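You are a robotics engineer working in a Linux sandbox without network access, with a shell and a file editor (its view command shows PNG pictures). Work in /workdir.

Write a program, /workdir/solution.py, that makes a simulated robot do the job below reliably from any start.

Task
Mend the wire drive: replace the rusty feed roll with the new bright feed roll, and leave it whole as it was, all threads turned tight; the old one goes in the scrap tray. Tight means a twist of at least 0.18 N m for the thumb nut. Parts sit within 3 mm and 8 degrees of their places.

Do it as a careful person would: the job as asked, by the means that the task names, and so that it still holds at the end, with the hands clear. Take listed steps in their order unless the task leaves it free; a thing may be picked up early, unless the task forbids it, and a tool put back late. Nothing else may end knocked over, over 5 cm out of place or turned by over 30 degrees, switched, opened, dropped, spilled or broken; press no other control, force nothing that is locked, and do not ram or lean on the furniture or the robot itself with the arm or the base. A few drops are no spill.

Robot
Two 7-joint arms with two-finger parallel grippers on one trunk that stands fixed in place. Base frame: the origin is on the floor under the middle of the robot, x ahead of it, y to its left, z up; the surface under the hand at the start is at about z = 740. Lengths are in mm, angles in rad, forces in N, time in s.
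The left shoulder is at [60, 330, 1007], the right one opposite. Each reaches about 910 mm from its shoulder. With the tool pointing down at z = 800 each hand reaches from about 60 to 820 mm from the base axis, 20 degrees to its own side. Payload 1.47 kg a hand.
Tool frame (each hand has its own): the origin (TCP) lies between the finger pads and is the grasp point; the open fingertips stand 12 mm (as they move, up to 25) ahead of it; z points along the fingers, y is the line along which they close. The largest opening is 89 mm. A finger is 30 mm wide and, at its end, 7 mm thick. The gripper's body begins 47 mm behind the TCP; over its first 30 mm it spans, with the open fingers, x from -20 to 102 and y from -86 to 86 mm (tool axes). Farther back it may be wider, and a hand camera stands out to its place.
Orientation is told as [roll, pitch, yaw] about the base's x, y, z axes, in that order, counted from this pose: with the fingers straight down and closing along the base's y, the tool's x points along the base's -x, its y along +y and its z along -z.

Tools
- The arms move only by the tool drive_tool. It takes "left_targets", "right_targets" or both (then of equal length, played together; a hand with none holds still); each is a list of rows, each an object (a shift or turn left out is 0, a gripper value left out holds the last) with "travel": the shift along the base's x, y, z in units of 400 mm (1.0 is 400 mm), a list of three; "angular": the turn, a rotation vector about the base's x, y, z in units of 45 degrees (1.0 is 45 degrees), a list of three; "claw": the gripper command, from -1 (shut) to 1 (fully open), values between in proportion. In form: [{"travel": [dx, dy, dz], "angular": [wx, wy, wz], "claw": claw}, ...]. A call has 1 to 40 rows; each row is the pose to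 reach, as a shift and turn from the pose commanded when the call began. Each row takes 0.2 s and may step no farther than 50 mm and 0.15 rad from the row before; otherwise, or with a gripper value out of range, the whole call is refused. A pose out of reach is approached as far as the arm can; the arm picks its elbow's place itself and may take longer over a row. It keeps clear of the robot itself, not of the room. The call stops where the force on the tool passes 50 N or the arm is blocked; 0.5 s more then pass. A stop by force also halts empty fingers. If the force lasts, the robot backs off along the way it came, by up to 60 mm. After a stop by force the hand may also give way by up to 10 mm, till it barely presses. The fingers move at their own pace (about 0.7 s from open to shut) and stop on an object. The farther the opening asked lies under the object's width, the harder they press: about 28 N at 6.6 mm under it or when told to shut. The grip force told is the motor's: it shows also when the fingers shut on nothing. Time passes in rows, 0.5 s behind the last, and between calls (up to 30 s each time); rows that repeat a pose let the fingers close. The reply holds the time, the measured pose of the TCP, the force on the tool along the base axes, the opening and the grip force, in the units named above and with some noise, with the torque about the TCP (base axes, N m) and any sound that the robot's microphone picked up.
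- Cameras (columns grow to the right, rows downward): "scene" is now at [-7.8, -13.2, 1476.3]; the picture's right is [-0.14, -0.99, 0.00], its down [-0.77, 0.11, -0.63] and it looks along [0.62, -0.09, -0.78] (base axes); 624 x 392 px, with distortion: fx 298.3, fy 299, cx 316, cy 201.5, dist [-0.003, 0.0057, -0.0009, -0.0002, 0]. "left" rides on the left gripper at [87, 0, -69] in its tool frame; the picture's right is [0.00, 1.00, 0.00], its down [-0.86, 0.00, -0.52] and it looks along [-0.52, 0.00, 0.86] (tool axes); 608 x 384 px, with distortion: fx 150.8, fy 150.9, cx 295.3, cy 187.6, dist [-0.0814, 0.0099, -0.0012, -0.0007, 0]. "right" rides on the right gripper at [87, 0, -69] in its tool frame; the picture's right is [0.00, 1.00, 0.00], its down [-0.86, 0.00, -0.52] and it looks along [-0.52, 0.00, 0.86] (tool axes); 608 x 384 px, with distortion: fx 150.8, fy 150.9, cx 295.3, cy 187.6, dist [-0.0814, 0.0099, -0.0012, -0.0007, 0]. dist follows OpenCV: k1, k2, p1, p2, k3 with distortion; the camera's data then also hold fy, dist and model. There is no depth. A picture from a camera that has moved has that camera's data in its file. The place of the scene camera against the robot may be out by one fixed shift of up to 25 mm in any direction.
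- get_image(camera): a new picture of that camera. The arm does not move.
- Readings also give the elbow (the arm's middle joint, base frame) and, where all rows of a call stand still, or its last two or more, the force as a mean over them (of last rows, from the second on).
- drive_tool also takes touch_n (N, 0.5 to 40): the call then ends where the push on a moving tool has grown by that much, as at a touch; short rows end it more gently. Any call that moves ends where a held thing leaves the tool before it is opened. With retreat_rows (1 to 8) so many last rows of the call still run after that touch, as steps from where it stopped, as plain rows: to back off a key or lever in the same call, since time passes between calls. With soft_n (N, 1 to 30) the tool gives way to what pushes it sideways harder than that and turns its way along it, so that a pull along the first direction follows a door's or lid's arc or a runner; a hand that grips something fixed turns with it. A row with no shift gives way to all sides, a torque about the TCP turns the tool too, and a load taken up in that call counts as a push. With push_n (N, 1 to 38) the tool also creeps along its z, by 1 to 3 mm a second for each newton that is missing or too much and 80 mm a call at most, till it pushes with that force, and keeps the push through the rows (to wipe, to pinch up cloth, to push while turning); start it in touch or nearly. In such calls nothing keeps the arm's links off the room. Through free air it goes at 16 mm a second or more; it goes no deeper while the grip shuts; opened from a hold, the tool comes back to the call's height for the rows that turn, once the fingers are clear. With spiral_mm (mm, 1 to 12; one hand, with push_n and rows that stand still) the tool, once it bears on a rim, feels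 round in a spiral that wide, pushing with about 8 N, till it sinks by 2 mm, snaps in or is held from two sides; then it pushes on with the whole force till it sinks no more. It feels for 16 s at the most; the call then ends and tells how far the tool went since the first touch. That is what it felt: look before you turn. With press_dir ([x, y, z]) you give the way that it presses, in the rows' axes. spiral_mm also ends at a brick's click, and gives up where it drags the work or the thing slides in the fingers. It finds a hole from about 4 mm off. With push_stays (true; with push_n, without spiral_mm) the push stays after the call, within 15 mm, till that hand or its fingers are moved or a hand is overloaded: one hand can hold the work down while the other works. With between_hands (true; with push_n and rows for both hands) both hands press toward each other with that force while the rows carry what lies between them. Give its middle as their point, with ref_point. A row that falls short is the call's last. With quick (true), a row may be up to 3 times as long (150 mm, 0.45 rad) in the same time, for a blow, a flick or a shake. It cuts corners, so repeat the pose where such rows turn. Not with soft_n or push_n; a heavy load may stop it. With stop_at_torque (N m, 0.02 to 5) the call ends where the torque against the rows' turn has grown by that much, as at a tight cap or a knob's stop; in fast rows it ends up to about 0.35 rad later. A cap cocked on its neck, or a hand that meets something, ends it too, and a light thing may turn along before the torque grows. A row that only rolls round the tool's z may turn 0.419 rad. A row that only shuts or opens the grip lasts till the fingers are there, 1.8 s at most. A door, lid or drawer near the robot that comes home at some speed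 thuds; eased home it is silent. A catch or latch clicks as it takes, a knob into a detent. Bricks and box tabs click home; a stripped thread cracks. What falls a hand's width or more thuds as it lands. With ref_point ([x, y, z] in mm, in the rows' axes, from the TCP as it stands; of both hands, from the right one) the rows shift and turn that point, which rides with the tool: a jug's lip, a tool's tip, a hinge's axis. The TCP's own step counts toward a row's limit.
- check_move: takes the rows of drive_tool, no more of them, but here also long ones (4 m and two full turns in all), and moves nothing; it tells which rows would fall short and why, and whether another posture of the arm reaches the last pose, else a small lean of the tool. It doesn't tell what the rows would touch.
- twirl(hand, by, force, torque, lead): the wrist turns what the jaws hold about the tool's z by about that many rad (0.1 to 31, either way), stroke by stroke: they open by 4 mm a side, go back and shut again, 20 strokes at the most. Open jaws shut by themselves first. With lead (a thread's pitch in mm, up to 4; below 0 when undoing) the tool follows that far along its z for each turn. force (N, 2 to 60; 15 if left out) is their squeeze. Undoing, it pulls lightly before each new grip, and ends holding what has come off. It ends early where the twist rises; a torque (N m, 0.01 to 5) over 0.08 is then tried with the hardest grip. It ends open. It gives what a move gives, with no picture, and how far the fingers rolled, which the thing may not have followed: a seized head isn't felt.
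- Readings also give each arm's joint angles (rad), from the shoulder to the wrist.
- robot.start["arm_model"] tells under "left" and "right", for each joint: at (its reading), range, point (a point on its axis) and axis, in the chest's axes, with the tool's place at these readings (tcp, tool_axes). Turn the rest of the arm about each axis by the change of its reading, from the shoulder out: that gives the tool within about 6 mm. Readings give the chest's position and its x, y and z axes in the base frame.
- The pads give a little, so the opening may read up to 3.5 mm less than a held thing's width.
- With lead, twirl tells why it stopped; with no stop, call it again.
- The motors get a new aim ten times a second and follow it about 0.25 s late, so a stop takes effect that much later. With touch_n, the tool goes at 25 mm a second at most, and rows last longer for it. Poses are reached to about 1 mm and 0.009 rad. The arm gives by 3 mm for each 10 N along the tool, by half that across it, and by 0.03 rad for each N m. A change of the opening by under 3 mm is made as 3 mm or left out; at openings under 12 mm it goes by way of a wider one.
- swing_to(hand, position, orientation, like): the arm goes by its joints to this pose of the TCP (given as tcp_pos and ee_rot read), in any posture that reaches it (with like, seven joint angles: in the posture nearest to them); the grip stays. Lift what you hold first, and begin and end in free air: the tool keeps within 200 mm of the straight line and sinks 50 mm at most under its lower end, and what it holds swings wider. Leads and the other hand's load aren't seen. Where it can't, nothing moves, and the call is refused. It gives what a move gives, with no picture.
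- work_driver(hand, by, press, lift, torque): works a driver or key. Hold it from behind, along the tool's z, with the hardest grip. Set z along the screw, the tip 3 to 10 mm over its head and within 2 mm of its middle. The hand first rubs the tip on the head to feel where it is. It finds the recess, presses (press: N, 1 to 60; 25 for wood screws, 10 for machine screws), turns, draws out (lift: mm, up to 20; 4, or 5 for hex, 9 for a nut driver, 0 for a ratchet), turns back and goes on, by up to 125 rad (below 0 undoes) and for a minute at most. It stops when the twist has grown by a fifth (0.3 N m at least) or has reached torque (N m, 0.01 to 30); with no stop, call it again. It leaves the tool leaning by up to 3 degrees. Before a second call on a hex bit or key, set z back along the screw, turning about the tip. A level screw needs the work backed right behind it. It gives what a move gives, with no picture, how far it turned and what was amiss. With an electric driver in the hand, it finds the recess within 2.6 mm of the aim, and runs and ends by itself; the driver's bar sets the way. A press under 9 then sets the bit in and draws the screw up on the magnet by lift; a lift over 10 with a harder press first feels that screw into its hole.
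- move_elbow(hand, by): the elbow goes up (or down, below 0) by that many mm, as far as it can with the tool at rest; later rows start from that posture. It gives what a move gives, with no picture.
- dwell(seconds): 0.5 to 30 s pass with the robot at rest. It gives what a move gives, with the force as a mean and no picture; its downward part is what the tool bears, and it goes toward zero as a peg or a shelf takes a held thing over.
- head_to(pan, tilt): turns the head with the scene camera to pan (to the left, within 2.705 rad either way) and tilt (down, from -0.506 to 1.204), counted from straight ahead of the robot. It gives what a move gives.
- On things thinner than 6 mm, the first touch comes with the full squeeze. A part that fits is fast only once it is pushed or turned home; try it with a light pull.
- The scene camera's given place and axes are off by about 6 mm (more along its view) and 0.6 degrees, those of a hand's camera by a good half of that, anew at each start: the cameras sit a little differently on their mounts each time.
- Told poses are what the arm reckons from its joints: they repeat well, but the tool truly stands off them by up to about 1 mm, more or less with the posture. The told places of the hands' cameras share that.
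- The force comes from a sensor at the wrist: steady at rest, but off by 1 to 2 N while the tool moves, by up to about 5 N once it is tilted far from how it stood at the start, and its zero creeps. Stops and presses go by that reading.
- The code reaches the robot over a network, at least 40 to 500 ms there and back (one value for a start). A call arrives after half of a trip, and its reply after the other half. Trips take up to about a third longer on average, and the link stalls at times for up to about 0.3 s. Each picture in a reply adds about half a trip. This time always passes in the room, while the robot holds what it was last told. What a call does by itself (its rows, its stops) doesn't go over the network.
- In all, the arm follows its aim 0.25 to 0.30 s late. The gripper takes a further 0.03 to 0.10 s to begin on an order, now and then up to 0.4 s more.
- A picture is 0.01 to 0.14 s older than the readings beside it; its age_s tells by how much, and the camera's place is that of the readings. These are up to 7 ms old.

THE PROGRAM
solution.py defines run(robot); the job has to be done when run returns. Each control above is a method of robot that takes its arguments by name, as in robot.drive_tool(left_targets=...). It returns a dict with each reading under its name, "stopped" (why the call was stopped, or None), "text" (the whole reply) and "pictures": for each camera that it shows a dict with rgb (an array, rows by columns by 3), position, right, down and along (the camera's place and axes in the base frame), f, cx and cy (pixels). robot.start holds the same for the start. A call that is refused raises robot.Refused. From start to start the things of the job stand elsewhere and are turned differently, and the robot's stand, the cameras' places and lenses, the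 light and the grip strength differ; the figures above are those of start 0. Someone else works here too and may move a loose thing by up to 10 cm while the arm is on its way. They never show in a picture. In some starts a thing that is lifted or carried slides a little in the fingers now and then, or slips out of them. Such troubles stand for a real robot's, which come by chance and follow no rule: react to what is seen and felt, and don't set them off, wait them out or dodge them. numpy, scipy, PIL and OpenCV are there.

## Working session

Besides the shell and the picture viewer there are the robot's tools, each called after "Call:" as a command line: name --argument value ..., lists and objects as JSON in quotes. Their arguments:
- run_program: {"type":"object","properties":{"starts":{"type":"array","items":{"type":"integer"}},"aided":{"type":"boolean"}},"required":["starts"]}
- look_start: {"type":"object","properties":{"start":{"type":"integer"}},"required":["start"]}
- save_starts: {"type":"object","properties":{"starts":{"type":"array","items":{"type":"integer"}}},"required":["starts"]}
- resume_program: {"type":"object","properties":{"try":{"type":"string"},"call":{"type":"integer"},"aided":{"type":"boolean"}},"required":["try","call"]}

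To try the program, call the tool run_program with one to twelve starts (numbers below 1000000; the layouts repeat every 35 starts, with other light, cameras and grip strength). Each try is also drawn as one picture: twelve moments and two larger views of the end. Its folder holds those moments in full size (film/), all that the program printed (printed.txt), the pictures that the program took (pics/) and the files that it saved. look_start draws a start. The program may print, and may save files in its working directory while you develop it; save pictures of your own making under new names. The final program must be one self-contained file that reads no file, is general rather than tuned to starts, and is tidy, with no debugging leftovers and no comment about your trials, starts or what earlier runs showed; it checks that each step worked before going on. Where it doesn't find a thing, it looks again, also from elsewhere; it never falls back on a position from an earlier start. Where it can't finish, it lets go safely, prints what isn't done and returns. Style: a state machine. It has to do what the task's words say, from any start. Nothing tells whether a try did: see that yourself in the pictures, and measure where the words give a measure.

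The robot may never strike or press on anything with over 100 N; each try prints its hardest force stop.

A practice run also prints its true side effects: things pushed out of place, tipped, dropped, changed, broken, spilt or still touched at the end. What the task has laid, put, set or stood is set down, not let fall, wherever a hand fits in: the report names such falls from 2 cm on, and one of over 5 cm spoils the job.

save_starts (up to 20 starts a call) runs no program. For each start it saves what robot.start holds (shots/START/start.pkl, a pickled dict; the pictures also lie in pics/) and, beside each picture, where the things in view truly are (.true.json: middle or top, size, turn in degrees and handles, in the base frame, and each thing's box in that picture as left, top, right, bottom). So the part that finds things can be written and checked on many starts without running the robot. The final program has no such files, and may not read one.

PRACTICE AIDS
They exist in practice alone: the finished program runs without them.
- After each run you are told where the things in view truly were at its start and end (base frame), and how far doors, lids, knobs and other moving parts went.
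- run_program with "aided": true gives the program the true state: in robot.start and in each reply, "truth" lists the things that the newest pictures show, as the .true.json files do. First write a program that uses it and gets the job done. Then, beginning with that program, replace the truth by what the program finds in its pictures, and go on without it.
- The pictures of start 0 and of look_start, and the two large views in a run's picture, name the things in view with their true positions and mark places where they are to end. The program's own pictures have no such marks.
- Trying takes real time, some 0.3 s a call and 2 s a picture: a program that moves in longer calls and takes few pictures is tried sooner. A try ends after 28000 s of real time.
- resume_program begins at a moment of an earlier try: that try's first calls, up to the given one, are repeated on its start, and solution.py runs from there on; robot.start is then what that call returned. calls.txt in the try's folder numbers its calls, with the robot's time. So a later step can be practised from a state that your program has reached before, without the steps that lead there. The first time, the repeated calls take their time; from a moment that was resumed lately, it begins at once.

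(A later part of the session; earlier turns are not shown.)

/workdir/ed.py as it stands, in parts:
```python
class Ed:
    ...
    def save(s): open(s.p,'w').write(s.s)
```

```bash
cd /workdir && cmp solution.py final_v8.py && echo same && wc solution.py && ls runs | tail -30 && python -c "import ast;ast.parse(open('solution.py').read());print('ok')"
```

```text
same
 1653  9684 79045 solution.py
045_start2029
045_start2031
046_start2010
046_start2013
046_start2029
046_start2031
047_start2036
047_start2037
047_start2038
047_start2039
047_start2040
047_start2041
047_start2042
047_start2043
047_start2044
047_start2045
047_start2046
047_start2047
048_start2048
048_start2049
048_start2050
048_start2051
048_start2052
048_start2053
048_start2054
048_start2055
048_start2056
048_start2057
048_start2058
048_start2059
ok
```

View /workdir/runs/048_start2055/film.png

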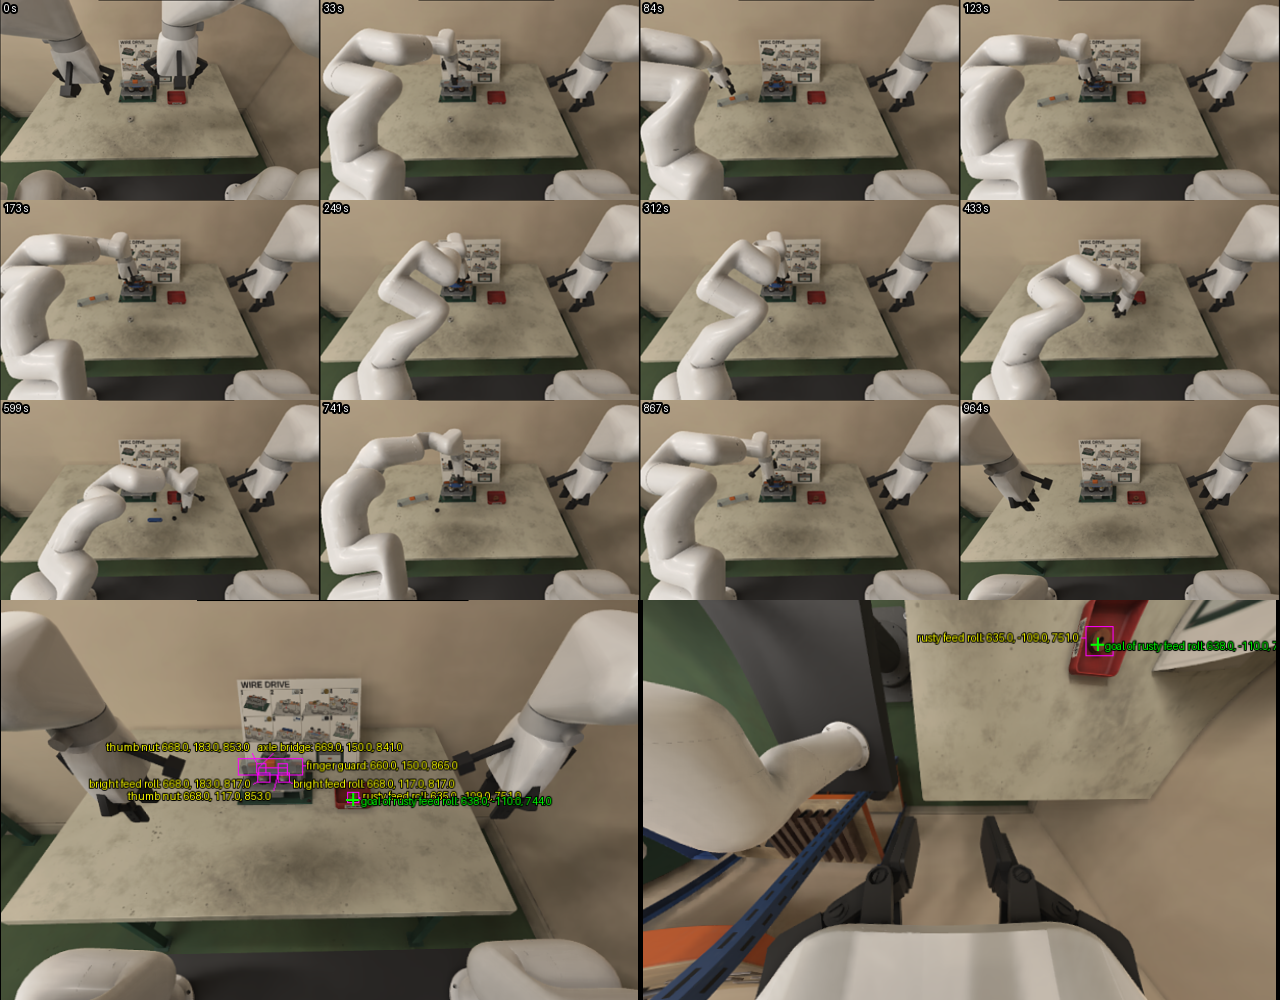

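Call:
run_program --starts '[2060,2061,2062,2063,2064,2065,2066,2067,2068,2069,2070,2071]'

```text
start 2060: the program ran to its end; ended at 667 s after 324 calls; force stops 0; side effects: none; picture: runs/049_start2060/film.png
truly, at the start (base frame, mm): bright feed roll middle [618.0, 83.0, 817.0], turned -90.0 degrees; bright feed roll middle [597.0, 271.0, 747.0], turned -124.0 degrees; axle bridge middle [618.0, 50.0, 841.0], turned -90.0 degrees; thumb nut middle [618.0, 83.0, 853.0], turned -90.0 degrees; thumb nut middle [618.0, 17.0, 853.0], turned -90.0 degrees; finger guard middle [610.0, 50.0, 865.0], turned -90.0 degrees; rusty feed roll middle [618.0, 17.0, 817.0], turned -90.0 degrees; scrap top [588.0, -210.0, 744.0], turned -90.0 degrees
truly, at the end (base frame, mm): bright feed roll middle [618.0, 83.0, 817.0], turned -90.0 degrees; brass spacer middle [618.0, 83.0, 830.0], turned -90.0 degrees; bright feed roll middle [619.0, 17.0, 817.0], turned -124.0 degrees; brass spacer middle [618.0, 17.0, 830.0], turned -90.0 degrees; axle bridge middle [619.0, 50.0, 841.0], turned -90.0 degrees; thumb nut middle [618.0, 83.0, 853.0], turned 158.0 degrees; thumb nut middle [618.0, 17.0, 853.0], turned 170.0 degrees; finger guard middle [610.0, 50.0, 865.0], turned -90.0 degrees; rusty feed roll middle [588.0, -210.0, 751.0], turned -86.0 degrees; scrap top [588.0, -210.0, 744.0], turned -90.0 degrees; scrap tray middle [588.0, -210.0, 755.0], turned -90.0 degrees
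The new roll is upright on the table.
The finger guard is upright on the table.
The left thumb nut is upright on the table.
The right thumb nut is upright on the table.
The axle bridge is upright on the table.
The spacer is upright on the table.
The rusty roll is in the scrap tray.
The new roll is fitted to the drive.
The spacer is fitted to the drive.
The axle bridge is fitted to the drive.
The right thumb nut was turned by 38 rad, with 0.40 N m at the end.
The right thumb nut is fitted to the drive.
The left thumb nut was turned by 38 rad, with 0.38 N m at the end.
The left thumb nut is fitted to the drive.
The finger guard is fitted to the drive.

start 2061: the program ran to its end; ended at 689 s after 357 calls; force stops 0; side effects: none; picture: runs/049_start2061/film.png
truly, at the start (base frame, mm): bright feed roll middle [668.0, 83.0, 817.0], turned -90.0 degrees; bright feed roll middle [584.0, 241.0, 747.0], turned 86.0 degrees; axle bridge middle [668.0, 50.0, 841.0], turned -90.0 degrees; thumb nut middle [668.0, 83.0, 853.0], turned -90.0 degrees; thumb nut middle [668.0, 17.0, 853.0], turned -90.0 degrees; finger guard middle [660.0, 50.0, 865.0], turned -90.0 degrees; rusty feed roll middle [668.0, 17.0, 817.0], turned -90.0 degrees; scrap top [638.0, -210.0, 744.0], turned -90.0 degrees
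truly, at the end (base frame, mm): bright feed roll middle [668.0, 83.0, 817.0], turned -90.0 degrees; bright feed roll middle [668.0, 18.0, 817.0], turned 86.0 degrees; axle bridge middle [669.0, 49.0, 841.0], turned -90.0 degrees; thumb nut middle [668.0, 83.0, 853.0], turned 160.0 degrees; thumb nut middle [668.0, 17.0, 853.0], turned 176.0 degrees; finger guard middle [660.0, 50.0, 865.0], turned -90.0 degrees; rusty feed roll middle [637.0, -211.0, 751.0], turned -91.0 degrees; scrap top [638.0, -210.0, 744.0], turned -90.0 degrees
The new roll is upright on the table.
The finger guard is upright on the table.
The left thumb nut is upright on the table.
The right thumb nut is upright on the table.
The axle bridge is upright on the table.
The spacer is upright on the table.
FIND: the rusty roll does not lie as it did
The finger guard is in the hand.
The finger guard is upright on the table.
The rusty roll is in the scrap tray.
The new roll is fitted to the drive.
The spacer is fitted to the drive.
The axle bridge is fitted to the drive.
The right thumb nut was turned by 38 rad, with 0.35 N m at the end.
The right thumb nut is fitted to the drive.
The left thumb nut was turned by 38 rad, with 0.32 N m at the end.
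The left thumb nut is fitted to the drive.
The finger guard is fitted to the drive.

start 2062: the program ran to its end; ended at 604 s after 313 calls; force stops 0; side effects: none; picture: runs/049_start2062/film.png
truly, at the start (base frame, mm): bright feed roll middle [668.0, -17.0, 817.0], turned -90.0 degrees; bright feed roll middle [525.0, -83.0, 747.0], turned -13.0 degrees; axle bridge middle [668.0, -50.0, 841.0], turned -90.0 degrees; thumb nut middle [668.0, -17.0, 853.0], turned -90.0 degrees; thumb nut middle [668.0, -83.0, 853.0], turned -90.0 degrees; finger guard middle [660.0, -50.0, 865.0], turned -90.0 degrees; rusty feed roll middle [668.0, -83.0, 817.0], turned -90.0 degrees; scrap top [638.0, -310.0, 744.0], turned -90.0 degrees; scrap tray middle [638.0, -310.0, 755.0], turned -90.0 degrees
truly, at the end (base frame, mm): bright feed roll middle [668.0, -17.0, 817.0], turned -90.0 degrees; bright feed roll middle [668.0, -82.0, 817.0], turned -14.0 degrees; brass spacer middle [668.0, -82.0, 830.0], turned -90.0 degrees; axle bridge middle [669.0, -51.0, 841.0], turned -90.0 degrees; thumb nut middle [668.0, -17.0, 853.0], turned 169.0 degrees; thumb nut middle [668.0, -83.0, 853.0], turned 177.0 degrees; finger guard middle [660.0, -50.0, 865.0], turned -90.0 degrees; rusty feed roll middle [639.0, -312.0, 751.0], turned -85.0 degrees; scrap top [638.0, -310.0, 744.0], turned -90.0 degrees
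The new roll is upright on the table.
The finger guard is upright on the table.
The left thumb nut is upright on the table.
The right thumb nut is upright on the table.
The axle bridge is upright on the table.
The spacer is upright on the table.
The rusty roll is in the scrap tray.
The new roll is fitted to the drive.
The spacer is fitted to the drive.
The axle bridge is fitted to the drive.
The right thumb nut was turned by 38 rad, with 0.33 N m at the end.
The right thumb nut is fitted to the drive.
The left thumb nut was turned by 38 rad, with 0.41 N m at the end.
The left thumb nut is fitted to the drive.
The finger guard is fitted to the drive.

start 2063: the program ran to its end; ended at 680 s after 319 calls; force stops 0; side effects: none; picture: runs/049_start2063/film.png
truly, at the start (base frame, mm): bright feed roll middle [618.0, -17.0, 817.0], turned -90.0 degrees; bright feed roll middle [445.0, -163.0, 747.0], turned 11.0 degrees; axle bridge middle [618.0, -50.0, 841.0], turned -90.0 degrees; thumb nut middle [618.0, -17.0, 853.0], turned -90.0 degrees; thumb nut middle [618.0, -83.0, 853.0], turned -90.0 degrees; finger guard middle [610.0, -50.0, 865.0], turned -90.0 degrees; rusty feed roll middle [618.0, -83.0, 817.0], turned -90.0 degrees; scrap top [588.0, -310.0, 744.0], turned -90.0 degrees
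truly, at the end (base frame, mm): bright feed roll middle [618.0, -17.0, 817.0], turned -90.0 degrees; bright feed roll middle [619.0, -83.0, 817.0], turned 13.0 degrees; brass spacer middle [618.0, -82.0, 830.0], turned -110.0 degrees; axle bridge middle [618.0, -51.0, 841.0], turned -90.0 degrees; thumb nut middle [618.0, -17.0, 853.0], turned -135.0 degrees; thumb nut middle [618.0, -83.0, 853.0], turned 122.0 degrees; finger guard middle [610.0, -50.0, 865.0], turned -90.0 degrees; rusty feed roll middle [588.0, -311.0, 751.0], turned -90.0 degrees; scrap top [588.0, -310.0, 744.0], turned -90.0 degrees; scrap tray middle [588.0, -310.0, 755.0], turned -90.0 degrees
The new roll is upright on the table.
The finger guard is upright on the table.
The left thumb nut is upright on the table.
The right thumb nut is upright on the table.
The axle bridge is upright on the table.
The spacer is upright on the table.
The rusty roll is in the scrap tray.
The new roll is fitted to the drive.
The spacer is fitted to the drive.
PICK: the fingers shut to 0.0 mm on the axle bridge
The axle bridge is fitted to the drive.
The right thumb nut was turned by 39 rad, with 0.37 N m at the end.
The right thumb nut is fitted to the drive.
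The left thumb nut was turned by 38 rad, with 0.49 N m at the end.
The left thumb nut is fitted to the drive.
The finger guard is fitted to the drive.

start 2064: the program ran to its end; ended at 682 s after 348 calls; force stops 0; side effects: none; picture: runs/049_start2064/film.png
truly, at the start (base frame, mm): bright feed roll middle [618.0, 33.0, 817.0], turned -90.0 degrees; bright feed roll middle [628.0, 186.0, 747.0], turned 98.0 degrees; axle bridge middle [618.0, 0.0, 841.0], turned -90.0 degrees; thumb nut middle [618.0, 33.0, 853.0], turned -90.0 degrees; thumb nut middle [618.0, -33.0, 853.0], turned -90.0 degrees; finger guard middle [610.0, 0.0, 865.0], turned -90.0 degrees; rusty feed roll middle [618.0, -33.0, 817.0], turned -90.0 degrees; scrap top [588.0, -260.0, 744.0], turned -90.0 degrees
truly, at the end (base frame, mm): bright feed roll middle [618.0, 33.0, 817.0], turned -90.0 degrees; brass spacer middle [618.0, 33.0, 830.0], turned -90.0 degrees; bright feed roll middle [619.0, -33.0, 817.0], turned -157.0 degrees; brass spacer middle [619.0, -33.0, 830.0], turned -90.0 degrees; axle bridge middle [619.0, 1.0, 841.0], turned -90.0 degrees; thumb nut middle [618.0, 33.0, 853.0], turned 172.0 degrees; thumb nut middle [618.0, -33.0, 853.0], turned 173.0 degrees; finger guard middle [610.0, 0.0, 865.0], turned -90.0 degrees; rusty feed roll middle [589.0, -257.0, 751.0], turned -90.0 degrees; scrap top [588.0, -260.0, 744.0], turned -90.0 degrees; scrap tray middle [588.0, -260.0, 755.0], turned -90.0 degrees
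The new roll is upright on the table.
The finger guard is upright on the table.
The left thumb nut is upright on the table.
The right thumb nut is upright on the table.
The axle bridge is upright on the table.
The spacer is upright on the table.
The rusty roll is in the scrap tray.
SEAT: the new roll has left the fingers
The new roll is fitted to the drive.
The spacer is fitted to the drive.
The axle bridge is fitted to the drive.
The right thumb nut was turned by 38 rad, with 0.41 N m at the end.
The right thumb nut is fitted to the drive.
The left thumb nut was turned by 38 rad, with 0.41 N m at the end.
The left thumb nut is fitted to the drive.
The finger guard is fitted to the drive.

start 2065: the program ran to its end; ended at 630 s after 307 calls; force stops 0; side effects: none; picture: runs/049_start2065/film.png
truly, at the start (base frame, mm): bright feed roll middle [618.0, 83.0, 817.0], turned -90.0 degrees; bright feed roll middle [487.0, 140.0, 747.0], turned -28.0 degrees; axle bridge middle [618.0, 50.0, 841.0], turned -90.0 degrees; thumb nut middle [618.0, 83.0, 853.0], turned -90.0 degrees; thumb nut middle [618.0, 17.0, 853.0], turned -90.0 degrees; finger guard middle [610.0, 50.0, 865.0], turned -90.0 degrees; rusty feed roll middle [618.0, 17.0, 817.0], turned -90.0 degrees; scrap top [588.0, -210.0, 744.0], turned -90.0 degrees
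truly, at the end (base frame, mm): bright feed roll middle [618.0, 83.0, 817.0], turned -90.0 degrees; brass spacer middle [618.0, 83.0, 830.0], turned -90.0 degrees; bright feed roll middle [618.0, 18.0, 817.0], turned -58.0 degrees; brass spacer middle [618.0, 17.0, 830.0], turned -90.0 degrees; axle bridge middle [619.0, 51.0, 841.0], turned -90.0 degrees; thumb nut middle [618.0, 83.0, 853.0], turned 162.0 degrees; thumb nut middle [618.0, 17.0, 853.0], turned -131.0 degrees; finger guard middle [610.0, 50.0, 865.0], turned -90.0 degrees; rusty feed roll middle [588.0, -212.0, 751.0], turned -90.0 degrees; scrap top [588.0, -210.0, 744.0], turned -90.0 degrees; scrap tray middle [588.0, -210.0, 755.0], turned -90.0 degrees
The new roll is upright on the table.
The finger guard is upright on the table.
The left thumb nut is upright on the table.
The right thumb nut is upright on the table.
The axle bridge is upright on the table.
The spacer is upright on the table.
The rusty roll is in the scrap tray.
The new roll is fitted to the drive.
The spacer is fitted to the drive.
The axle bridge is fitted to the drive.
The right thumb nut was turned by 38 rad, with 0.34 N m at the end.
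The right thumb nut is fitted to the drive.
The left thumb nut was turned by 38 rad, with 0.35 N m at the end.
The left thumb nut is fitted to the drive.
The finger guard is fitted to the drive.

start 2066: the program ran to its end; ended at 691 s after 318 calls; force stops 0; side effects: none; picture: runs/049_start2066/film.png
truly, at the start (base frame, mm): bright feed roll middle [668.0, 133.0, 817.0], turned -90.0 degrees; bright feed roll middle [485.0, 234.0, 747.0], turned 111.0 degrees; axle bridge middle [668.0, 100.0, 841.0], turned -90.0 degrees; thumb nut middle [668.0, 133.0, 853.0], turned -90.0 degrees; thumb nut middle [668.0, 67.0, 853.0], turned -90.0 degrees; finger guard middle [660.0, 100.0, 865.0], turned -90.0 degrees; rusty feed roll middle [668.0, 67.0, 817.0], turned -90.0 degrees; scrap top [638.0, -160.0, 744.0], turned -90.0 degrees
truly, at the end (base frame, mm): bright feed roll middle [668.0, 133.0, 817.0], turned -90.0 degrees; brass spacer middle [668.0, 133.0, 830.0], turned -90.0 degrees; bright feed roll middle [668.0, 68.0, 817.0], turned 111.0 degrees; brass spacer middle [668.0, 67.0, 830.0], turned -119.0 degrees; axle bridge middle [669.0, 100.0, 841.0], turned -90.0 degrees; thumb nut middle [668.0, 133.0, 853.0], turned 159.0 degrees; thumb nut middle [668.0, 67.0, 853.0], turned 170.0 degrees; finger guard middle [660.0, 100.0, 865.0], turned -90.0 degrees; rusty feed roll middle [636.0, -158.0, 751.0], turned -90.0 degrees; scrap top [638.0, -160.0, 744.0], turned -90.0 degrees
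The new roll is upright on the table.
The finger guard is upright on the table.
The left thumb nut is upright on the table.
The right thumb nut is upright on the table.
The axle bridge is upright on the table.
The spacer is upright on the table.
The rusty roll is in the scrap tray.
The new roll is fitted to the drive.
The spacer is fitted to the drive.
The axle bridge is fitted to the drive.
The right thumb nut was turned by 38 rad, with 0.44 N m at the end.
The right thumb nut is fitted to the drive.
The left thumb nut was turned by 38 rad, with 0.32 N m at the end.
The left thumb nut is fitted to the drive.
The finger guard is fitted to the drive.

start 2067: the program ran to its end; ended at 716 s after 319 calls; force stops 0; side effects: none; picture: runs/049_start2067/film.png
truly, at the start (base frame, mm): bright feed roll middle [668.0, 83.0, 817.0], turned -90.0 degrees; bright feed roll middle [504.0, 161.0, 747.0], turned 137.0 degrees; axle bridge middle [668.0, 50.0, 841.0], turned -90.0 degrees; thumb nut middle [668.0, 83.0, 853.0], turned -90.0 degrees; thumb nut middle [668.0, 17.0, 853.0], turned -90.0 degrees; finger guard middle [660.0, 50.0, 865.0], turned -90.0 degrees; rusty feed roll middle [668.0, 17.0, 817.0], turned -90.0 degrees; scrap top [638.0, -210.0, 744.0], turned -90.0 degrees
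truly, at the end (base frame, mm): bright feed roll middle [668.0, 83.0, 817.0], turned -90.0 degrees; brass spacer middle [668.0, 83.0, 830.0], turned -90.0 degrees; bright feed roll middle [668.0, 18.0, 817.0], turned 137.0 degrees; brass spacer middle [668.0, 17.0, 830.0], turned -90.0 degrees; axle bridge middle [669.0, 51.0, 841.0], turned -90.0 degrees; thumb nut middle [668.0, 83.0, 853.0], turned 162.0 degrees; thumb nut middle [668.0, 17.0, 853.0], turned 175.0 degrees; finger guard middle [660.0, 50.0, 865.0], turned -90.0 degrees; rusty feed roll middle [635.0, -211.0, 751.0], turned -90.0 degrees; scrap top [638.0, -210.0, 744.0], turned -90.0 degrees
The new roll is upright on the table.
The finger guard is upright on the table.
The left thumb nut is upright on the table.
The right thumb nut is upright on the table.
The axle bridge is upright on the table.
The spacer is upright on the table.
The rusty roll is in the scrap tray.
The new roll is fitted to the drive.
The spacer is fitted to the drive.
The axle bridge is fitted to the drive.
The right thumb nut was turned by 38 rad, with 0.43 N m at the end.
The right thumb nut is fitted to the drive.
The left thumb nut was turned by 38 rad, with 0.34 N m at the end.
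The left thumb nut is fitted to the drive.
The finger guard is fitted to the drive.

start 2068: the program ran to its end; ended at 610 s after 304 calls; force stops 0; side effects: none; picture: runs/049_start2068/film.png
truly, at the start (base frame, mm): bright feed roll middle [668.0, -17.0, 817.0], turned -90.0 degrees; bright feed roll middle [528.0, -116.0, 747.0], turned -73.0 degrees; axle bridge middle [668.0, -50.0, 841.0], turned -90.0 degrees; thumb nut middle [668.0, -17.0, 853.0], turned -90.0 degrees; thumb nut middle [668.0, -83.0, 853.0], turned -90.0 degrees; finger guard middle [660.0, -50.0, 865.0], turned -90.0 degrees; rusty feed roll middle [668.0, -83.0, 817.0], turned -90.0 degrees; scrap top [638.0, -310.0, 744.0], turned -90.0 degrees; scrap tray middle [638.0, -310.0, 755.0], turned -90.0 degrees
truly, at the end (base frame, mm): bright feed roll middle [668.0, -17.0, 817.0], turned -90.0 degrees; bright feed roll middle [668.0, -83.0, 817.0], turned -58.0 degrees; brass spacer middle [669.0, -83.0, 830.0], turned -90.0 degrees; axle bridge middle [669.0, -50.0, 841.0], turned -90.0 degrees; thumb nut middle [668.0, -17.0, 853.0], turned 171.0 degrees; thumb nut middle [668.0, -83.0, 853.0], turned 155.0 degrees; finger guard middle [660.0, -50.0, 865.0], turned -90.0 degrees; rusty feed roll middle [638.0, -311.0, 751.0], turned -90.0 degrees; scrap top [638.0, -310.0, 744.0], turned -90.0 degrees
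The new roll is upright on the table.
The finger guard is upright on the table.
The left thumb nut is upright on the table.
The right thumb nut is upright on the table.
The axle bridge is upright on the table.
The spacer is upright on the table.
The rusty roll is in the scrap tray.
The new roll is fitted to the drive.
The spacer is fitted to the drive.
The axle bridge is fitted to the drive.
The right thumb nut was turned by 38 rad, with 0.31 N m at the end.
The right thumb nut is fitted to the drive.
The left thumb nut was turned by 38 rad, with 0.42 N m at the end.
The left thumb nut is fitted to the drive.
The finger guard is fitted to the drive.

start 2069: the program ran to its end; ended at 620 s after 321 calls; force stops 0; side effects: none; picture: runs/049_start2069/film.png
truly, at the start (base frame, mm): bright feed roll middle [618.0, 33.0, 817.0], turned -90.0 degrees; bright feed roll middle [535.0, 220.0, 747.0], turned -179.0 degrees; axle bridge middle [618.0, 0.0, 841.0], turned -90.0 degrees; thumb nut middle [618.0, 33.0, 853.0], turned -90.0 degrees; thumb nut middle [618.0, -33.0, 853.0], turned -90.0 degrees; finger guard middle [610.0, 0.0, 865.0], turned -90.0 degrees; rusty feed roll middle [618.0, -33.0, 817.0], turned -90.0 degrees; scrap top [588.0, -260.0, 744.0], turned -90.0 degrees; scrap tray middle [588.0, -260.0, 755.0], turned -90.0 degrees
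truly, at the end (base frame, mm): bright feed roll middle [618.0, 33.0, 817.0], turned -90.0 degrees; bright feed roll middle [618.0, -32.0, 817.0], turned -135.0 degrees; axle bridge middle [619.0, 0.0, 841.0], turned -90.0 degrees; thumb nut middle [618.0, 33.0, 853.0], turned -157.0 degrees; thumb nut middle [618.0, -33.0, 853.0], turned 160.0 degrees; finger guard middle [610.0, 0.0, 865.0], turned -90.0 degrees; rusty feed roll middle [589.0, -261.0, 751.0], turned -91.0 degrees; scrap top [588.0, -260.0, 744.0], turned -90.0 degrees; scrap tray middle [588.0, -260.0, 755.0], turned -90.0 degrees
The new roll is upright on the table.
The finger guard is upright on the table.
The left thumb nut is upright on the table.
The right thumb nut is upright on the table.
The axle bridge is upright on the table.
The spacer is upright on the table.
The rusty roll is in the scrap tray.
The new roll is fitted to the drive.
The spacer is fitted to the drive.
The axle bridge is fitted to the drive.
The right thumb nut was turned by 38 rad, with 0.35 N m at the end.
The right thumb nut is fitted to the drive.
The left thumb nut was turned by 39 rad, with 0.39 N m at the end.
The left thumb nut is fitted to the drive.
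The finger guard is fitted to the drive.

start 2070: the program ran to its end; ended at 618 s after 319 calls; force stops 0; side effects: none; picture: runs/049_start2070/film.png
truly, at the start (base frame, mm): bright feed roll middle [618.0, 133.0, 817.0], turned -90.0 degrees; bright feed roll middle [586.0, 296.0, 747.0], turned -141.0 degrees; axle bridge middle [618.0, 100.0, 841.0], turned -90.0 degrees; thumb nut middle [618.0, 133.0, 853.0], turned -90.0 degrees; thumb nut middle [618.0, 67.0, 853.0], turned -90.0 degrees; finger guard middle [610.0, 100.0, 865.0], turned -90.0 degrees; rusty feed roll middle [618.0, 67.0, 817.0], turned -90.0 degrees; scrap top [588.0, -160.0, 744.0], turned -90.0 degrees; scrap tray middle [588.0, -160.0, 755.0], turned -90.0 degrees
truly, at the end (base frame, mm): bright feed roll middle [618.0, 133.0, 817.0], turned -90.0 degrees; brass spacer middle [618.0, 133.0, 830.0], turned -90.0 degrees; bright feed roll middle [618.0, 67.0, 817.0], turned -126.0 degrees; brass spacer middle [618.0, 67.0, 830.0], turned -164.0 degrees; axle bridge middle [619.0, 99.0, 841.0], turned -90.0 degrees; thumb nut middle [618.0, 133.0, 853.0], turned 157.0 degrees; thumb nut middle [618.0, 67.0, 853.0], turned 171.0 degrees; finger guard middle [610.0, 100.0, 865.0], turned -90.0 degrees; rusty feed roll middle [586.0, -162.0, 751.0], turned -90.0 degrees; scrap top [588.0, -160.0, 744.0], turned -90.0 degrees
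The new roll is upright on the table.
The finger guard is upright on the table.
The left thumb nut is upright on the table.
The right thumb nut is upright on the table.
The axle bridge is upright on the table.
The spacer is upright on the table.
The rusty roll is in the scrap tray.
The new roll is fitted to the drive.
The spacer is fitted to the drive.
The axle bridge is fitted to the drive.
The right thumb nut was turned by 38 rad, with 0.42 N m at the end.
The right thumb nut is fitted to the drive.
The left thumb nut was turned by 38 rad, with 0.40 N m at the end.
The left thumb nut is fitted to the drive.
The finger guard is fitted to the drive.

start 2071: the program ran to its end; ended at 654 s after 320 calls; force stops 0; side effects: none; picture: runs/049_start2071/film.png
truly, at the start (base frame, mm): bright feed roll middle [618.0, 83.0, 817.0], turned -90.0 degrees; bright feed roll middle [434.0, 241.0, 747.0], turned -123.0 degrees; axle bridge middle [618.0, 50.0, 841.0], turned -90.0 degrees; thumb nut middle [618.0, 83.0, 853.0], turned -90.0 degrees; thumb nut middle [618.0, 17.0, 853.0], turned -90.0 degrees; finger guard middle [610.0, 50.0, 865.0], turned -90.0 degrees; rusty feed roll middle [618.0, 17.0, 817.0], turned -90.0 degrees; scrap top [588.0, -210.0, 744.0], turned -90.0 degrees
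truly, at the end (base frame, mm): bright feed roll middle [618.0, 83.0, 817.0], turned -90.0 degrees; brass spacer middle [618.0, 83.0, 830.0], turned -90.0 degrees; bright feed roll middle [619.0, 17.0, 817.0], turned -124.0 degrees; brass spacer middle [618.0, 17.0, 830.0], turned -90.0 degrees; axle bridge middle [618.0, 51.0, 841.0], turned -90.0 degrees; thumb nut middle [618.0, 83.0, 853.0], turned 178.0 degrees; thumb nut middle [618.0, 17.0, 853.0], turned 175.0 degrees; finger guard middle [610.0, 50.0, 865.0], turned -90.0 degrees; rusty feed roll middle [585.0, -212.0, 751.0], turned -179.0 degrees; scrap top [588.0, -210.0, 744.0], turned -90.0 degrees; scrap tray middle [588.0, -210.0, 755.0], turned -90.0 degrees
The new roll is upright on the table.
The finger guard is upright on the table.
The left thumb nut is upright on the table.
The right thumb nut is upright on the table.
The axle bridge is upright on the table.
The spacer is upright on the table.
The rusty roll is in the scrap tray.
The new roll is fitted to the drive.
The spacer is fitted to the drive.
The axle bridge is fitted to the drive.
The right thumb nut was turned by 38 rad, with 0.37 N m at the end.
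The right thumb nut is fitted to the drive.
The left thumb nut was turned by 38 rad, with 0.37 N m at the end.
The left thumb nut is fitted to the drive.
The finger guard is fitted to the drive.
```

View /workdir/runs/049_start2061/film.png

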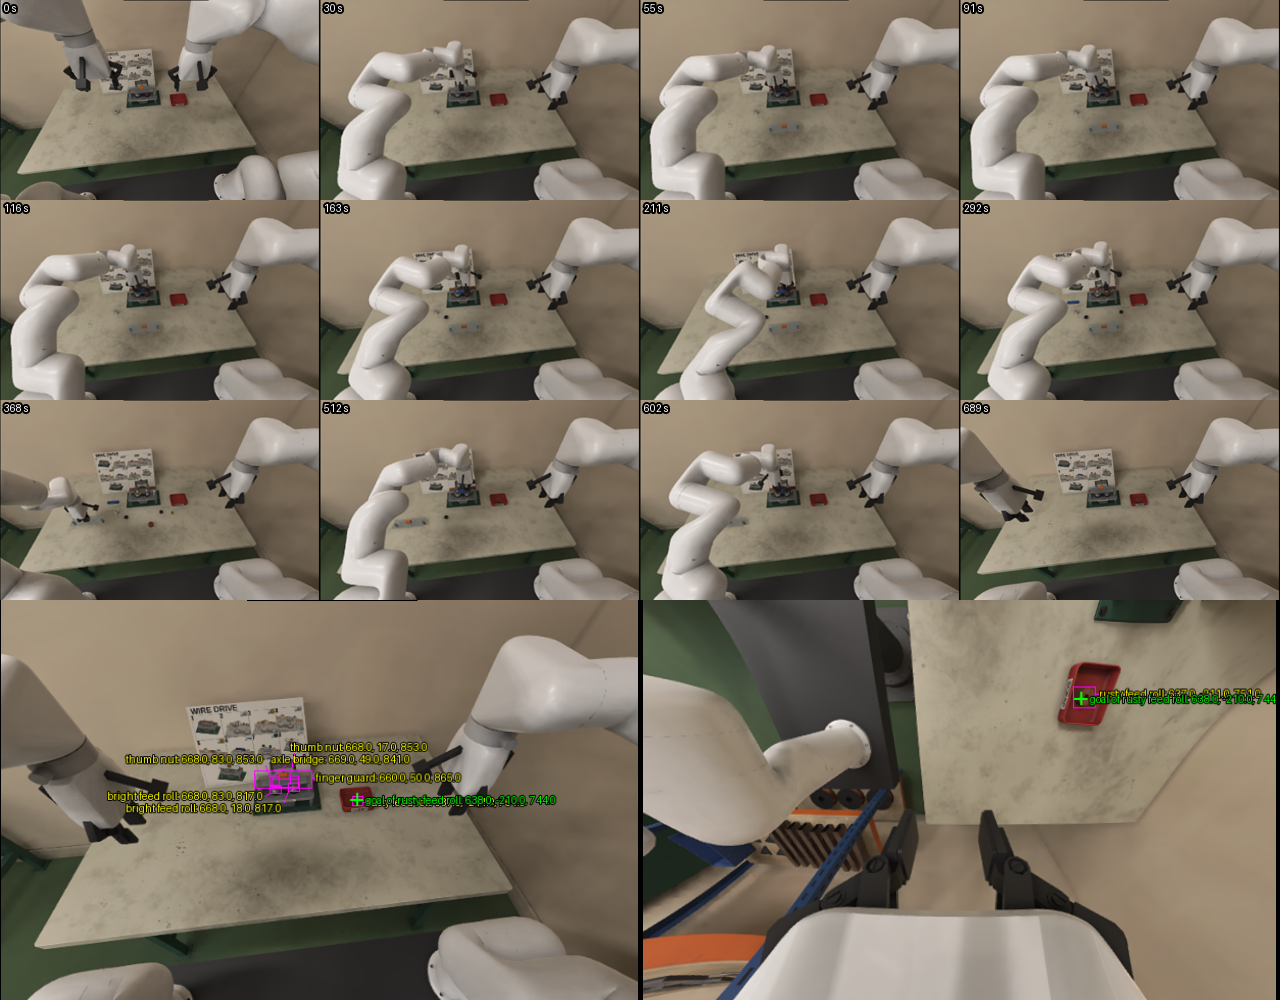

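View /workdir/runs/049_start2064/film.png

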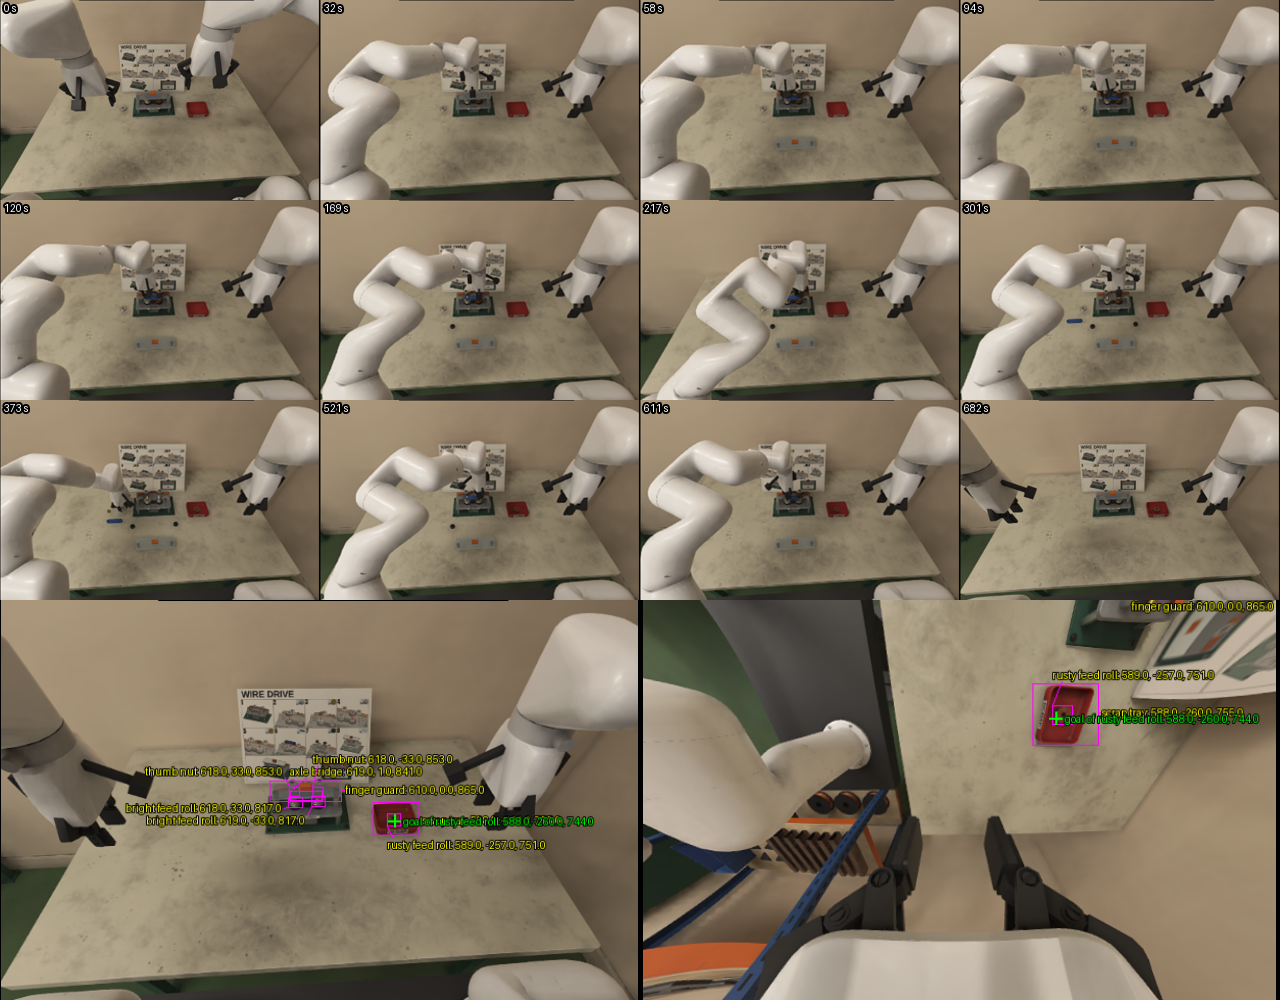

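```bash
cd /workdir && ls runs/049_start2061 && grep -n "does not lie as it did" -B25 -A12 solution.py | head -120; for d in runs/047_* runs/048_* runs/049_*; do l=$(grep -E '^[A-Z_]{3,}:' $d/printed.txt | tr '\n' '|'); [ -n "$l" ] && echo "$d $l"; done
```

```text
calls.txt
film
film.png
pics
printed.txt
solution.py
1410-        return State.NEXT
1411-
1412-    def find(self):
1413-        """Look at a part on the table from close above, following it if it has been moved."""
1414-        part, kind = self.part, self.part.kind
1415-        for _ in range(5):
1416-            self.use(self.hand_for(part.pose, self.hand_for_goal()))
1417-            yaw, room = self.plan_pick(part)
1418-            z = TABLE + kind.hang + LOOK_HEIGHT
1419-            if room < 3 or self.hand.spare_reach(part.pose) < 0:
1420-                break
1421-            self.travel(part.pose, z, yaw, self.opening_for(part))
1422-            views = [self.hand.look()]
1423-            seen = [sighting for sighting in self.sightings(views, part, part.pose, 130) if sighting.score > 0.5]
1424-            if not seen:
1425-                break
1426-            pose = min(seen, key=lambda sighting: gap(sighting.pose, part.pose) - 100 * sighting.score).pose
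1427-            exact, _, quality = measure(views, kind, pose, TABLE)
1428-            pose = exact if quality > 0.45 else pose
1429-            shift, turn = gap(pose, part.pose), 0 if kind.round else abs(pose[2] - part.pose[2])
1430-            if shift > 1.5 or turn > 0.03:
1431-                part.pose = pose
1432-            if shift < 12 and turn < 0.12:
1433-                return State.PICK
1434-        part.place = Place.LOST
1435:        raise Trouble(f'the {part.name} does not lie as it did')
1436-
1437-    def pick(self):
1438-        hand, part = self.hand, self.part
1439-        kind, z = part.kind, TABLE + part.kind.hang
1440-        yaw = hand.yaw if kind.round else hand.yaw + wrapped(part.pose[2] + QUARTER - hand.yaw, np.pi)
1441-        self.travel(part.pose, TABLE + kind.height + 32, yaw)
1442-        part.place = Place.LOST
1443-        part.misses.append(part.pose)
1444-        if hand.feel_to(z, 5) and hand.position[2] > z + 2:
1445-            raise Trouble(f'the fingers met something above the {part.name}')
1446-        hand.grasp(part, (turned(part.pose[:2] - hand.position[:2], -yaw)[0], 0, part.pose[2] - yaw))
1447-        return State.NEXT
runs/047_start2038 PICK: the fingers shut to 0.0 mm on the spacer|
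runs/047_start2039 PICK: the fingers shut to 0.0 mm on the spacer|
runs/047_start2041 PICK: the fingers shut to 0.0 mm on the axle bridge|
runs/047_start2043 SEAT: the finger guard has left the fingers|
runs/048_start2049 LAY: the finger guard has left the fingers|
runs/048_start2051 LAY: the axle bridge has left the fingers|PICK: the fingers met something above the finger guard|
runs/048_start2052 SCRAP: the rusty roll has left the fingers|SEAT: the left thumb nut has left the fingers|SET_DOWN: the left thumb nut has left the fingers|
runs/048_start2053 SCRAP: the rusty roll has left the fingers|SEAT: the left thumb nut has left the fingers|
runs/048_start2054 PICK: the fingers shut to 0.0 mm on the axle bridge|SEAT: the left thumb nut has left the fingers|
runs/048_start2055 LAY: the finger guard did not meet the table where it should|LAY: the right thumb nut has left the fingers|PICK: the fingers shut to 0.0 mm on the axle bridge|
runs/048_start2057 LAY: the finger guard has left the fingers|
runs/049_start2061 FIND: the rusty roll does not lie as it did|
runs/049_start2063 PICK: the fingers shut to 0.0 mm on the axle bridge|
runs/049_start2064 SEAT: the new roll has left the fingers|
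```

```bash
cd /workdir && awk 'NR>=130 && NR<=215' runs/049_start2061/calls.txt | cut -c1-170; ls runs/049_start2061/pics | grep png | tr '\n' ' '
```

```text
130 246.1 s drive_tool
131 247.6 s drive_tool
132 248.4 s drive_tool
133 249.4 s drive_tool
134 253.0 s drive_tool
135 254.3 s drive_tool
136 258.1 s drive_tool
137 259.5 s drive_tool
138 260.4 s drive_tool
139 261.6 s drive_tool
140 266.2 s drive_tool
141 268.7 s drive_tool
142 269.7 s drive_tool
143 274.4 s drive_tool
144 276.4 s drive_tool
145 277.4 s drive_tool
146 279.5 s drive_tool
147 285.3 s drive_tool
148 287.8 s drive_tool
149 288.8 s drive_tool
150 292.1 s drive_tool
151 294.7 s drive_tool
152 295.7 s drive_tool
153 298.4 s drive_tool
154 303.6 s drive_tool
155 306.0 s drive_tool
156 307.0 s drive_tool
157 310.1 s drive_tool
158 313.5 s drive_tool
159 315.1 s drive_tool
160 318.3 s drive_tool
161 322.4 s drive_tool
162 324.7 s drive_tool
163 325.8 s drive_tool
164 328.8 s drive_tool
165 330.3 s swing_to
166 333.9 s drive_tool
167 334.0 s get_image
168 337.7 s drive_tool
169 340.4 s drive_tool
170 341.8 s swing_to
171 345.3 s drive_tool
172 345.4 s get_image
173 347.7 s drive_tool
174 347.8 s get_image
175 350.1 s drive_tool
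176 350.1 s get_image
177 352.4 s drive_tool
178 352.5 s get_image
179 359.1 s drive_tool
180 359.2 s get_image
181 360.5 s drive_tool
182 362.3 s drive_tool
183 363.6 s drive_tool
184 368.2 s drive_tool
185 370.5 s drive_tool
186 371.8 s drive_tool
187 375.4 s drive_tool
188 375.5 s get_image
189 377.8 s drive_tool
190 377.9 s get_image
191 380.2 s drive_tool
192 380.3 s get_image
193 382.6 s drive_tool
194 382.6 s get_image
195 386.6 s drive_tool
196 386.6 s get_image
197 388.9 s drive_tool
198 389.0 s get_image
199 391.3 s drive_tool
200 391.4 s get_image
201 393.7 s drive_tool
202 393.8 s get_image
203 397.6 s drive_tool
204 399.0 s swing_to
205 402.4 s drive_tool
206 402.5 s get_image
207 403.7 s drive_tool
208 405.3 s drive_tool
209 407.1 s drive_tool
210 411.7 s drive_tool
211 411.8 s get_image
212 413.6 s drive_tool
213 416.3 s drive_tool
214 417.4 s drive_tool
215 418.8 s drive_tool
000_left.png 000_right.png 000_scene.png 005_scene.png 007_left.png 010_left.png 012_left.png 014_left.png 017_left.png 204_right.png 209_left.png 212_left.png 214_left.png 216_left.png 218_left.png 227_left.png 229_left.png 231_left.png 233_left.png 235_left.png 238_left.png 240_left.png 242_left.png 246_right.png 252_right.png 257_right.png 261_left.png 270_left.png 279_left.png 287_left.png 342_left.png 394_left.png 
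```

```bash
cd /workdir && grep -nE "open\(|np\.load|pickle|imread|imwrite|truth|^import|^from" solution.py; grep -niE "trial|start [0-9]|debug|earlier run|TODO" solution.py; cmp solution.py runs/049_start2071/solution.py && echo "same as tried"
```

```text
7:from collections import Counter
8:from dataclasses import dataclass, field, replace
9:from enum import Enum, auto
10:from functools import lru_cache
11:from itertools import product
13:import cv2
14:import numpy as np
15:from scipy.optimize import least_squares
16:from scipy.spatial.transform import Rotation
333:    def misfits(trial):
334:        outlines = model(trial)
339:    def cost(trial, scale):
340:        off = misfits(trial) / scale
341:        return np.append(0.3 * np.sign(off) * np.sqrt(np.log1p(off ** 2)), (trial - guess) / spread)
same as tried
```

```bash
cd /workdir && python -c "
from PIL import Image
ps=['204_right','209_left','212_left','246_right']
ims=[Image.open(f'runs/049_start2061/pics/{p}.png').convert('RGB') for p in ps]
W,H=ims[0].size
m=Image.new('RGB',(2*W,2*H))
for i,im in enumerate(ims): m.paste(im,((i%2)*W,(i//2)*H))
m.save('check2061.png')"
```

```text
(no output)
```

View /workdir/check2061.png

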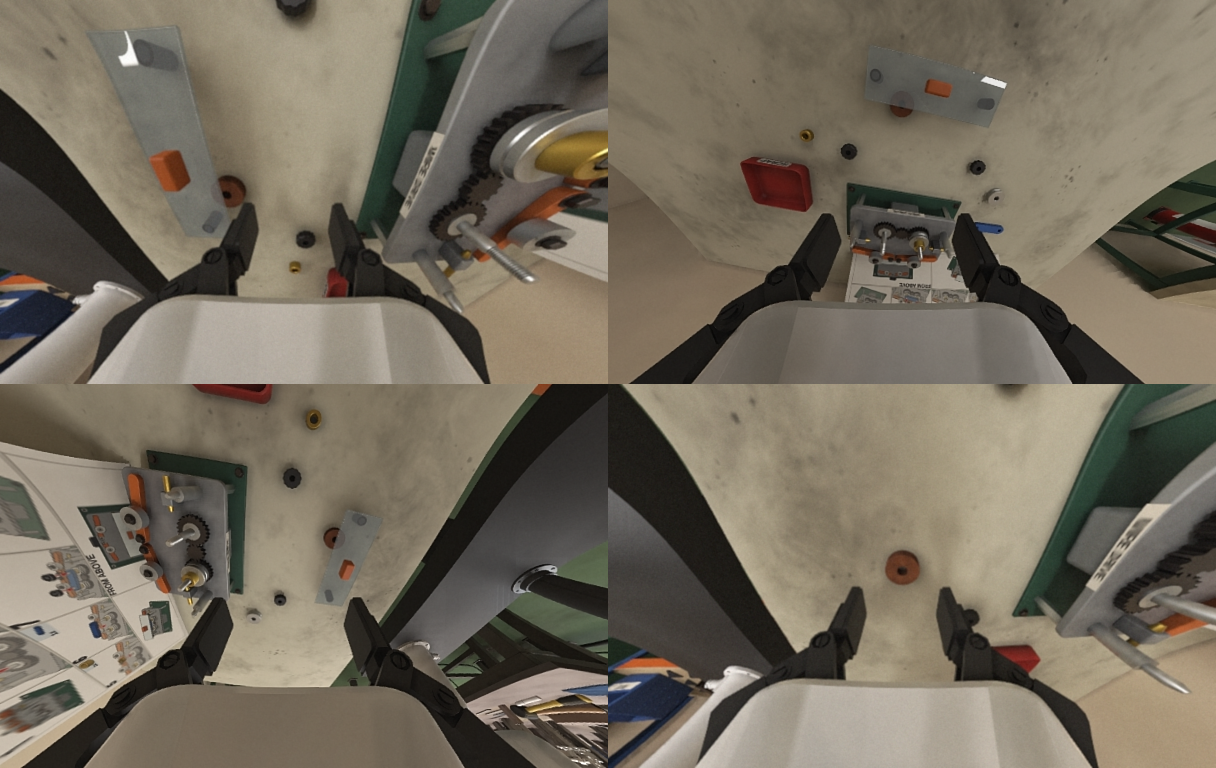

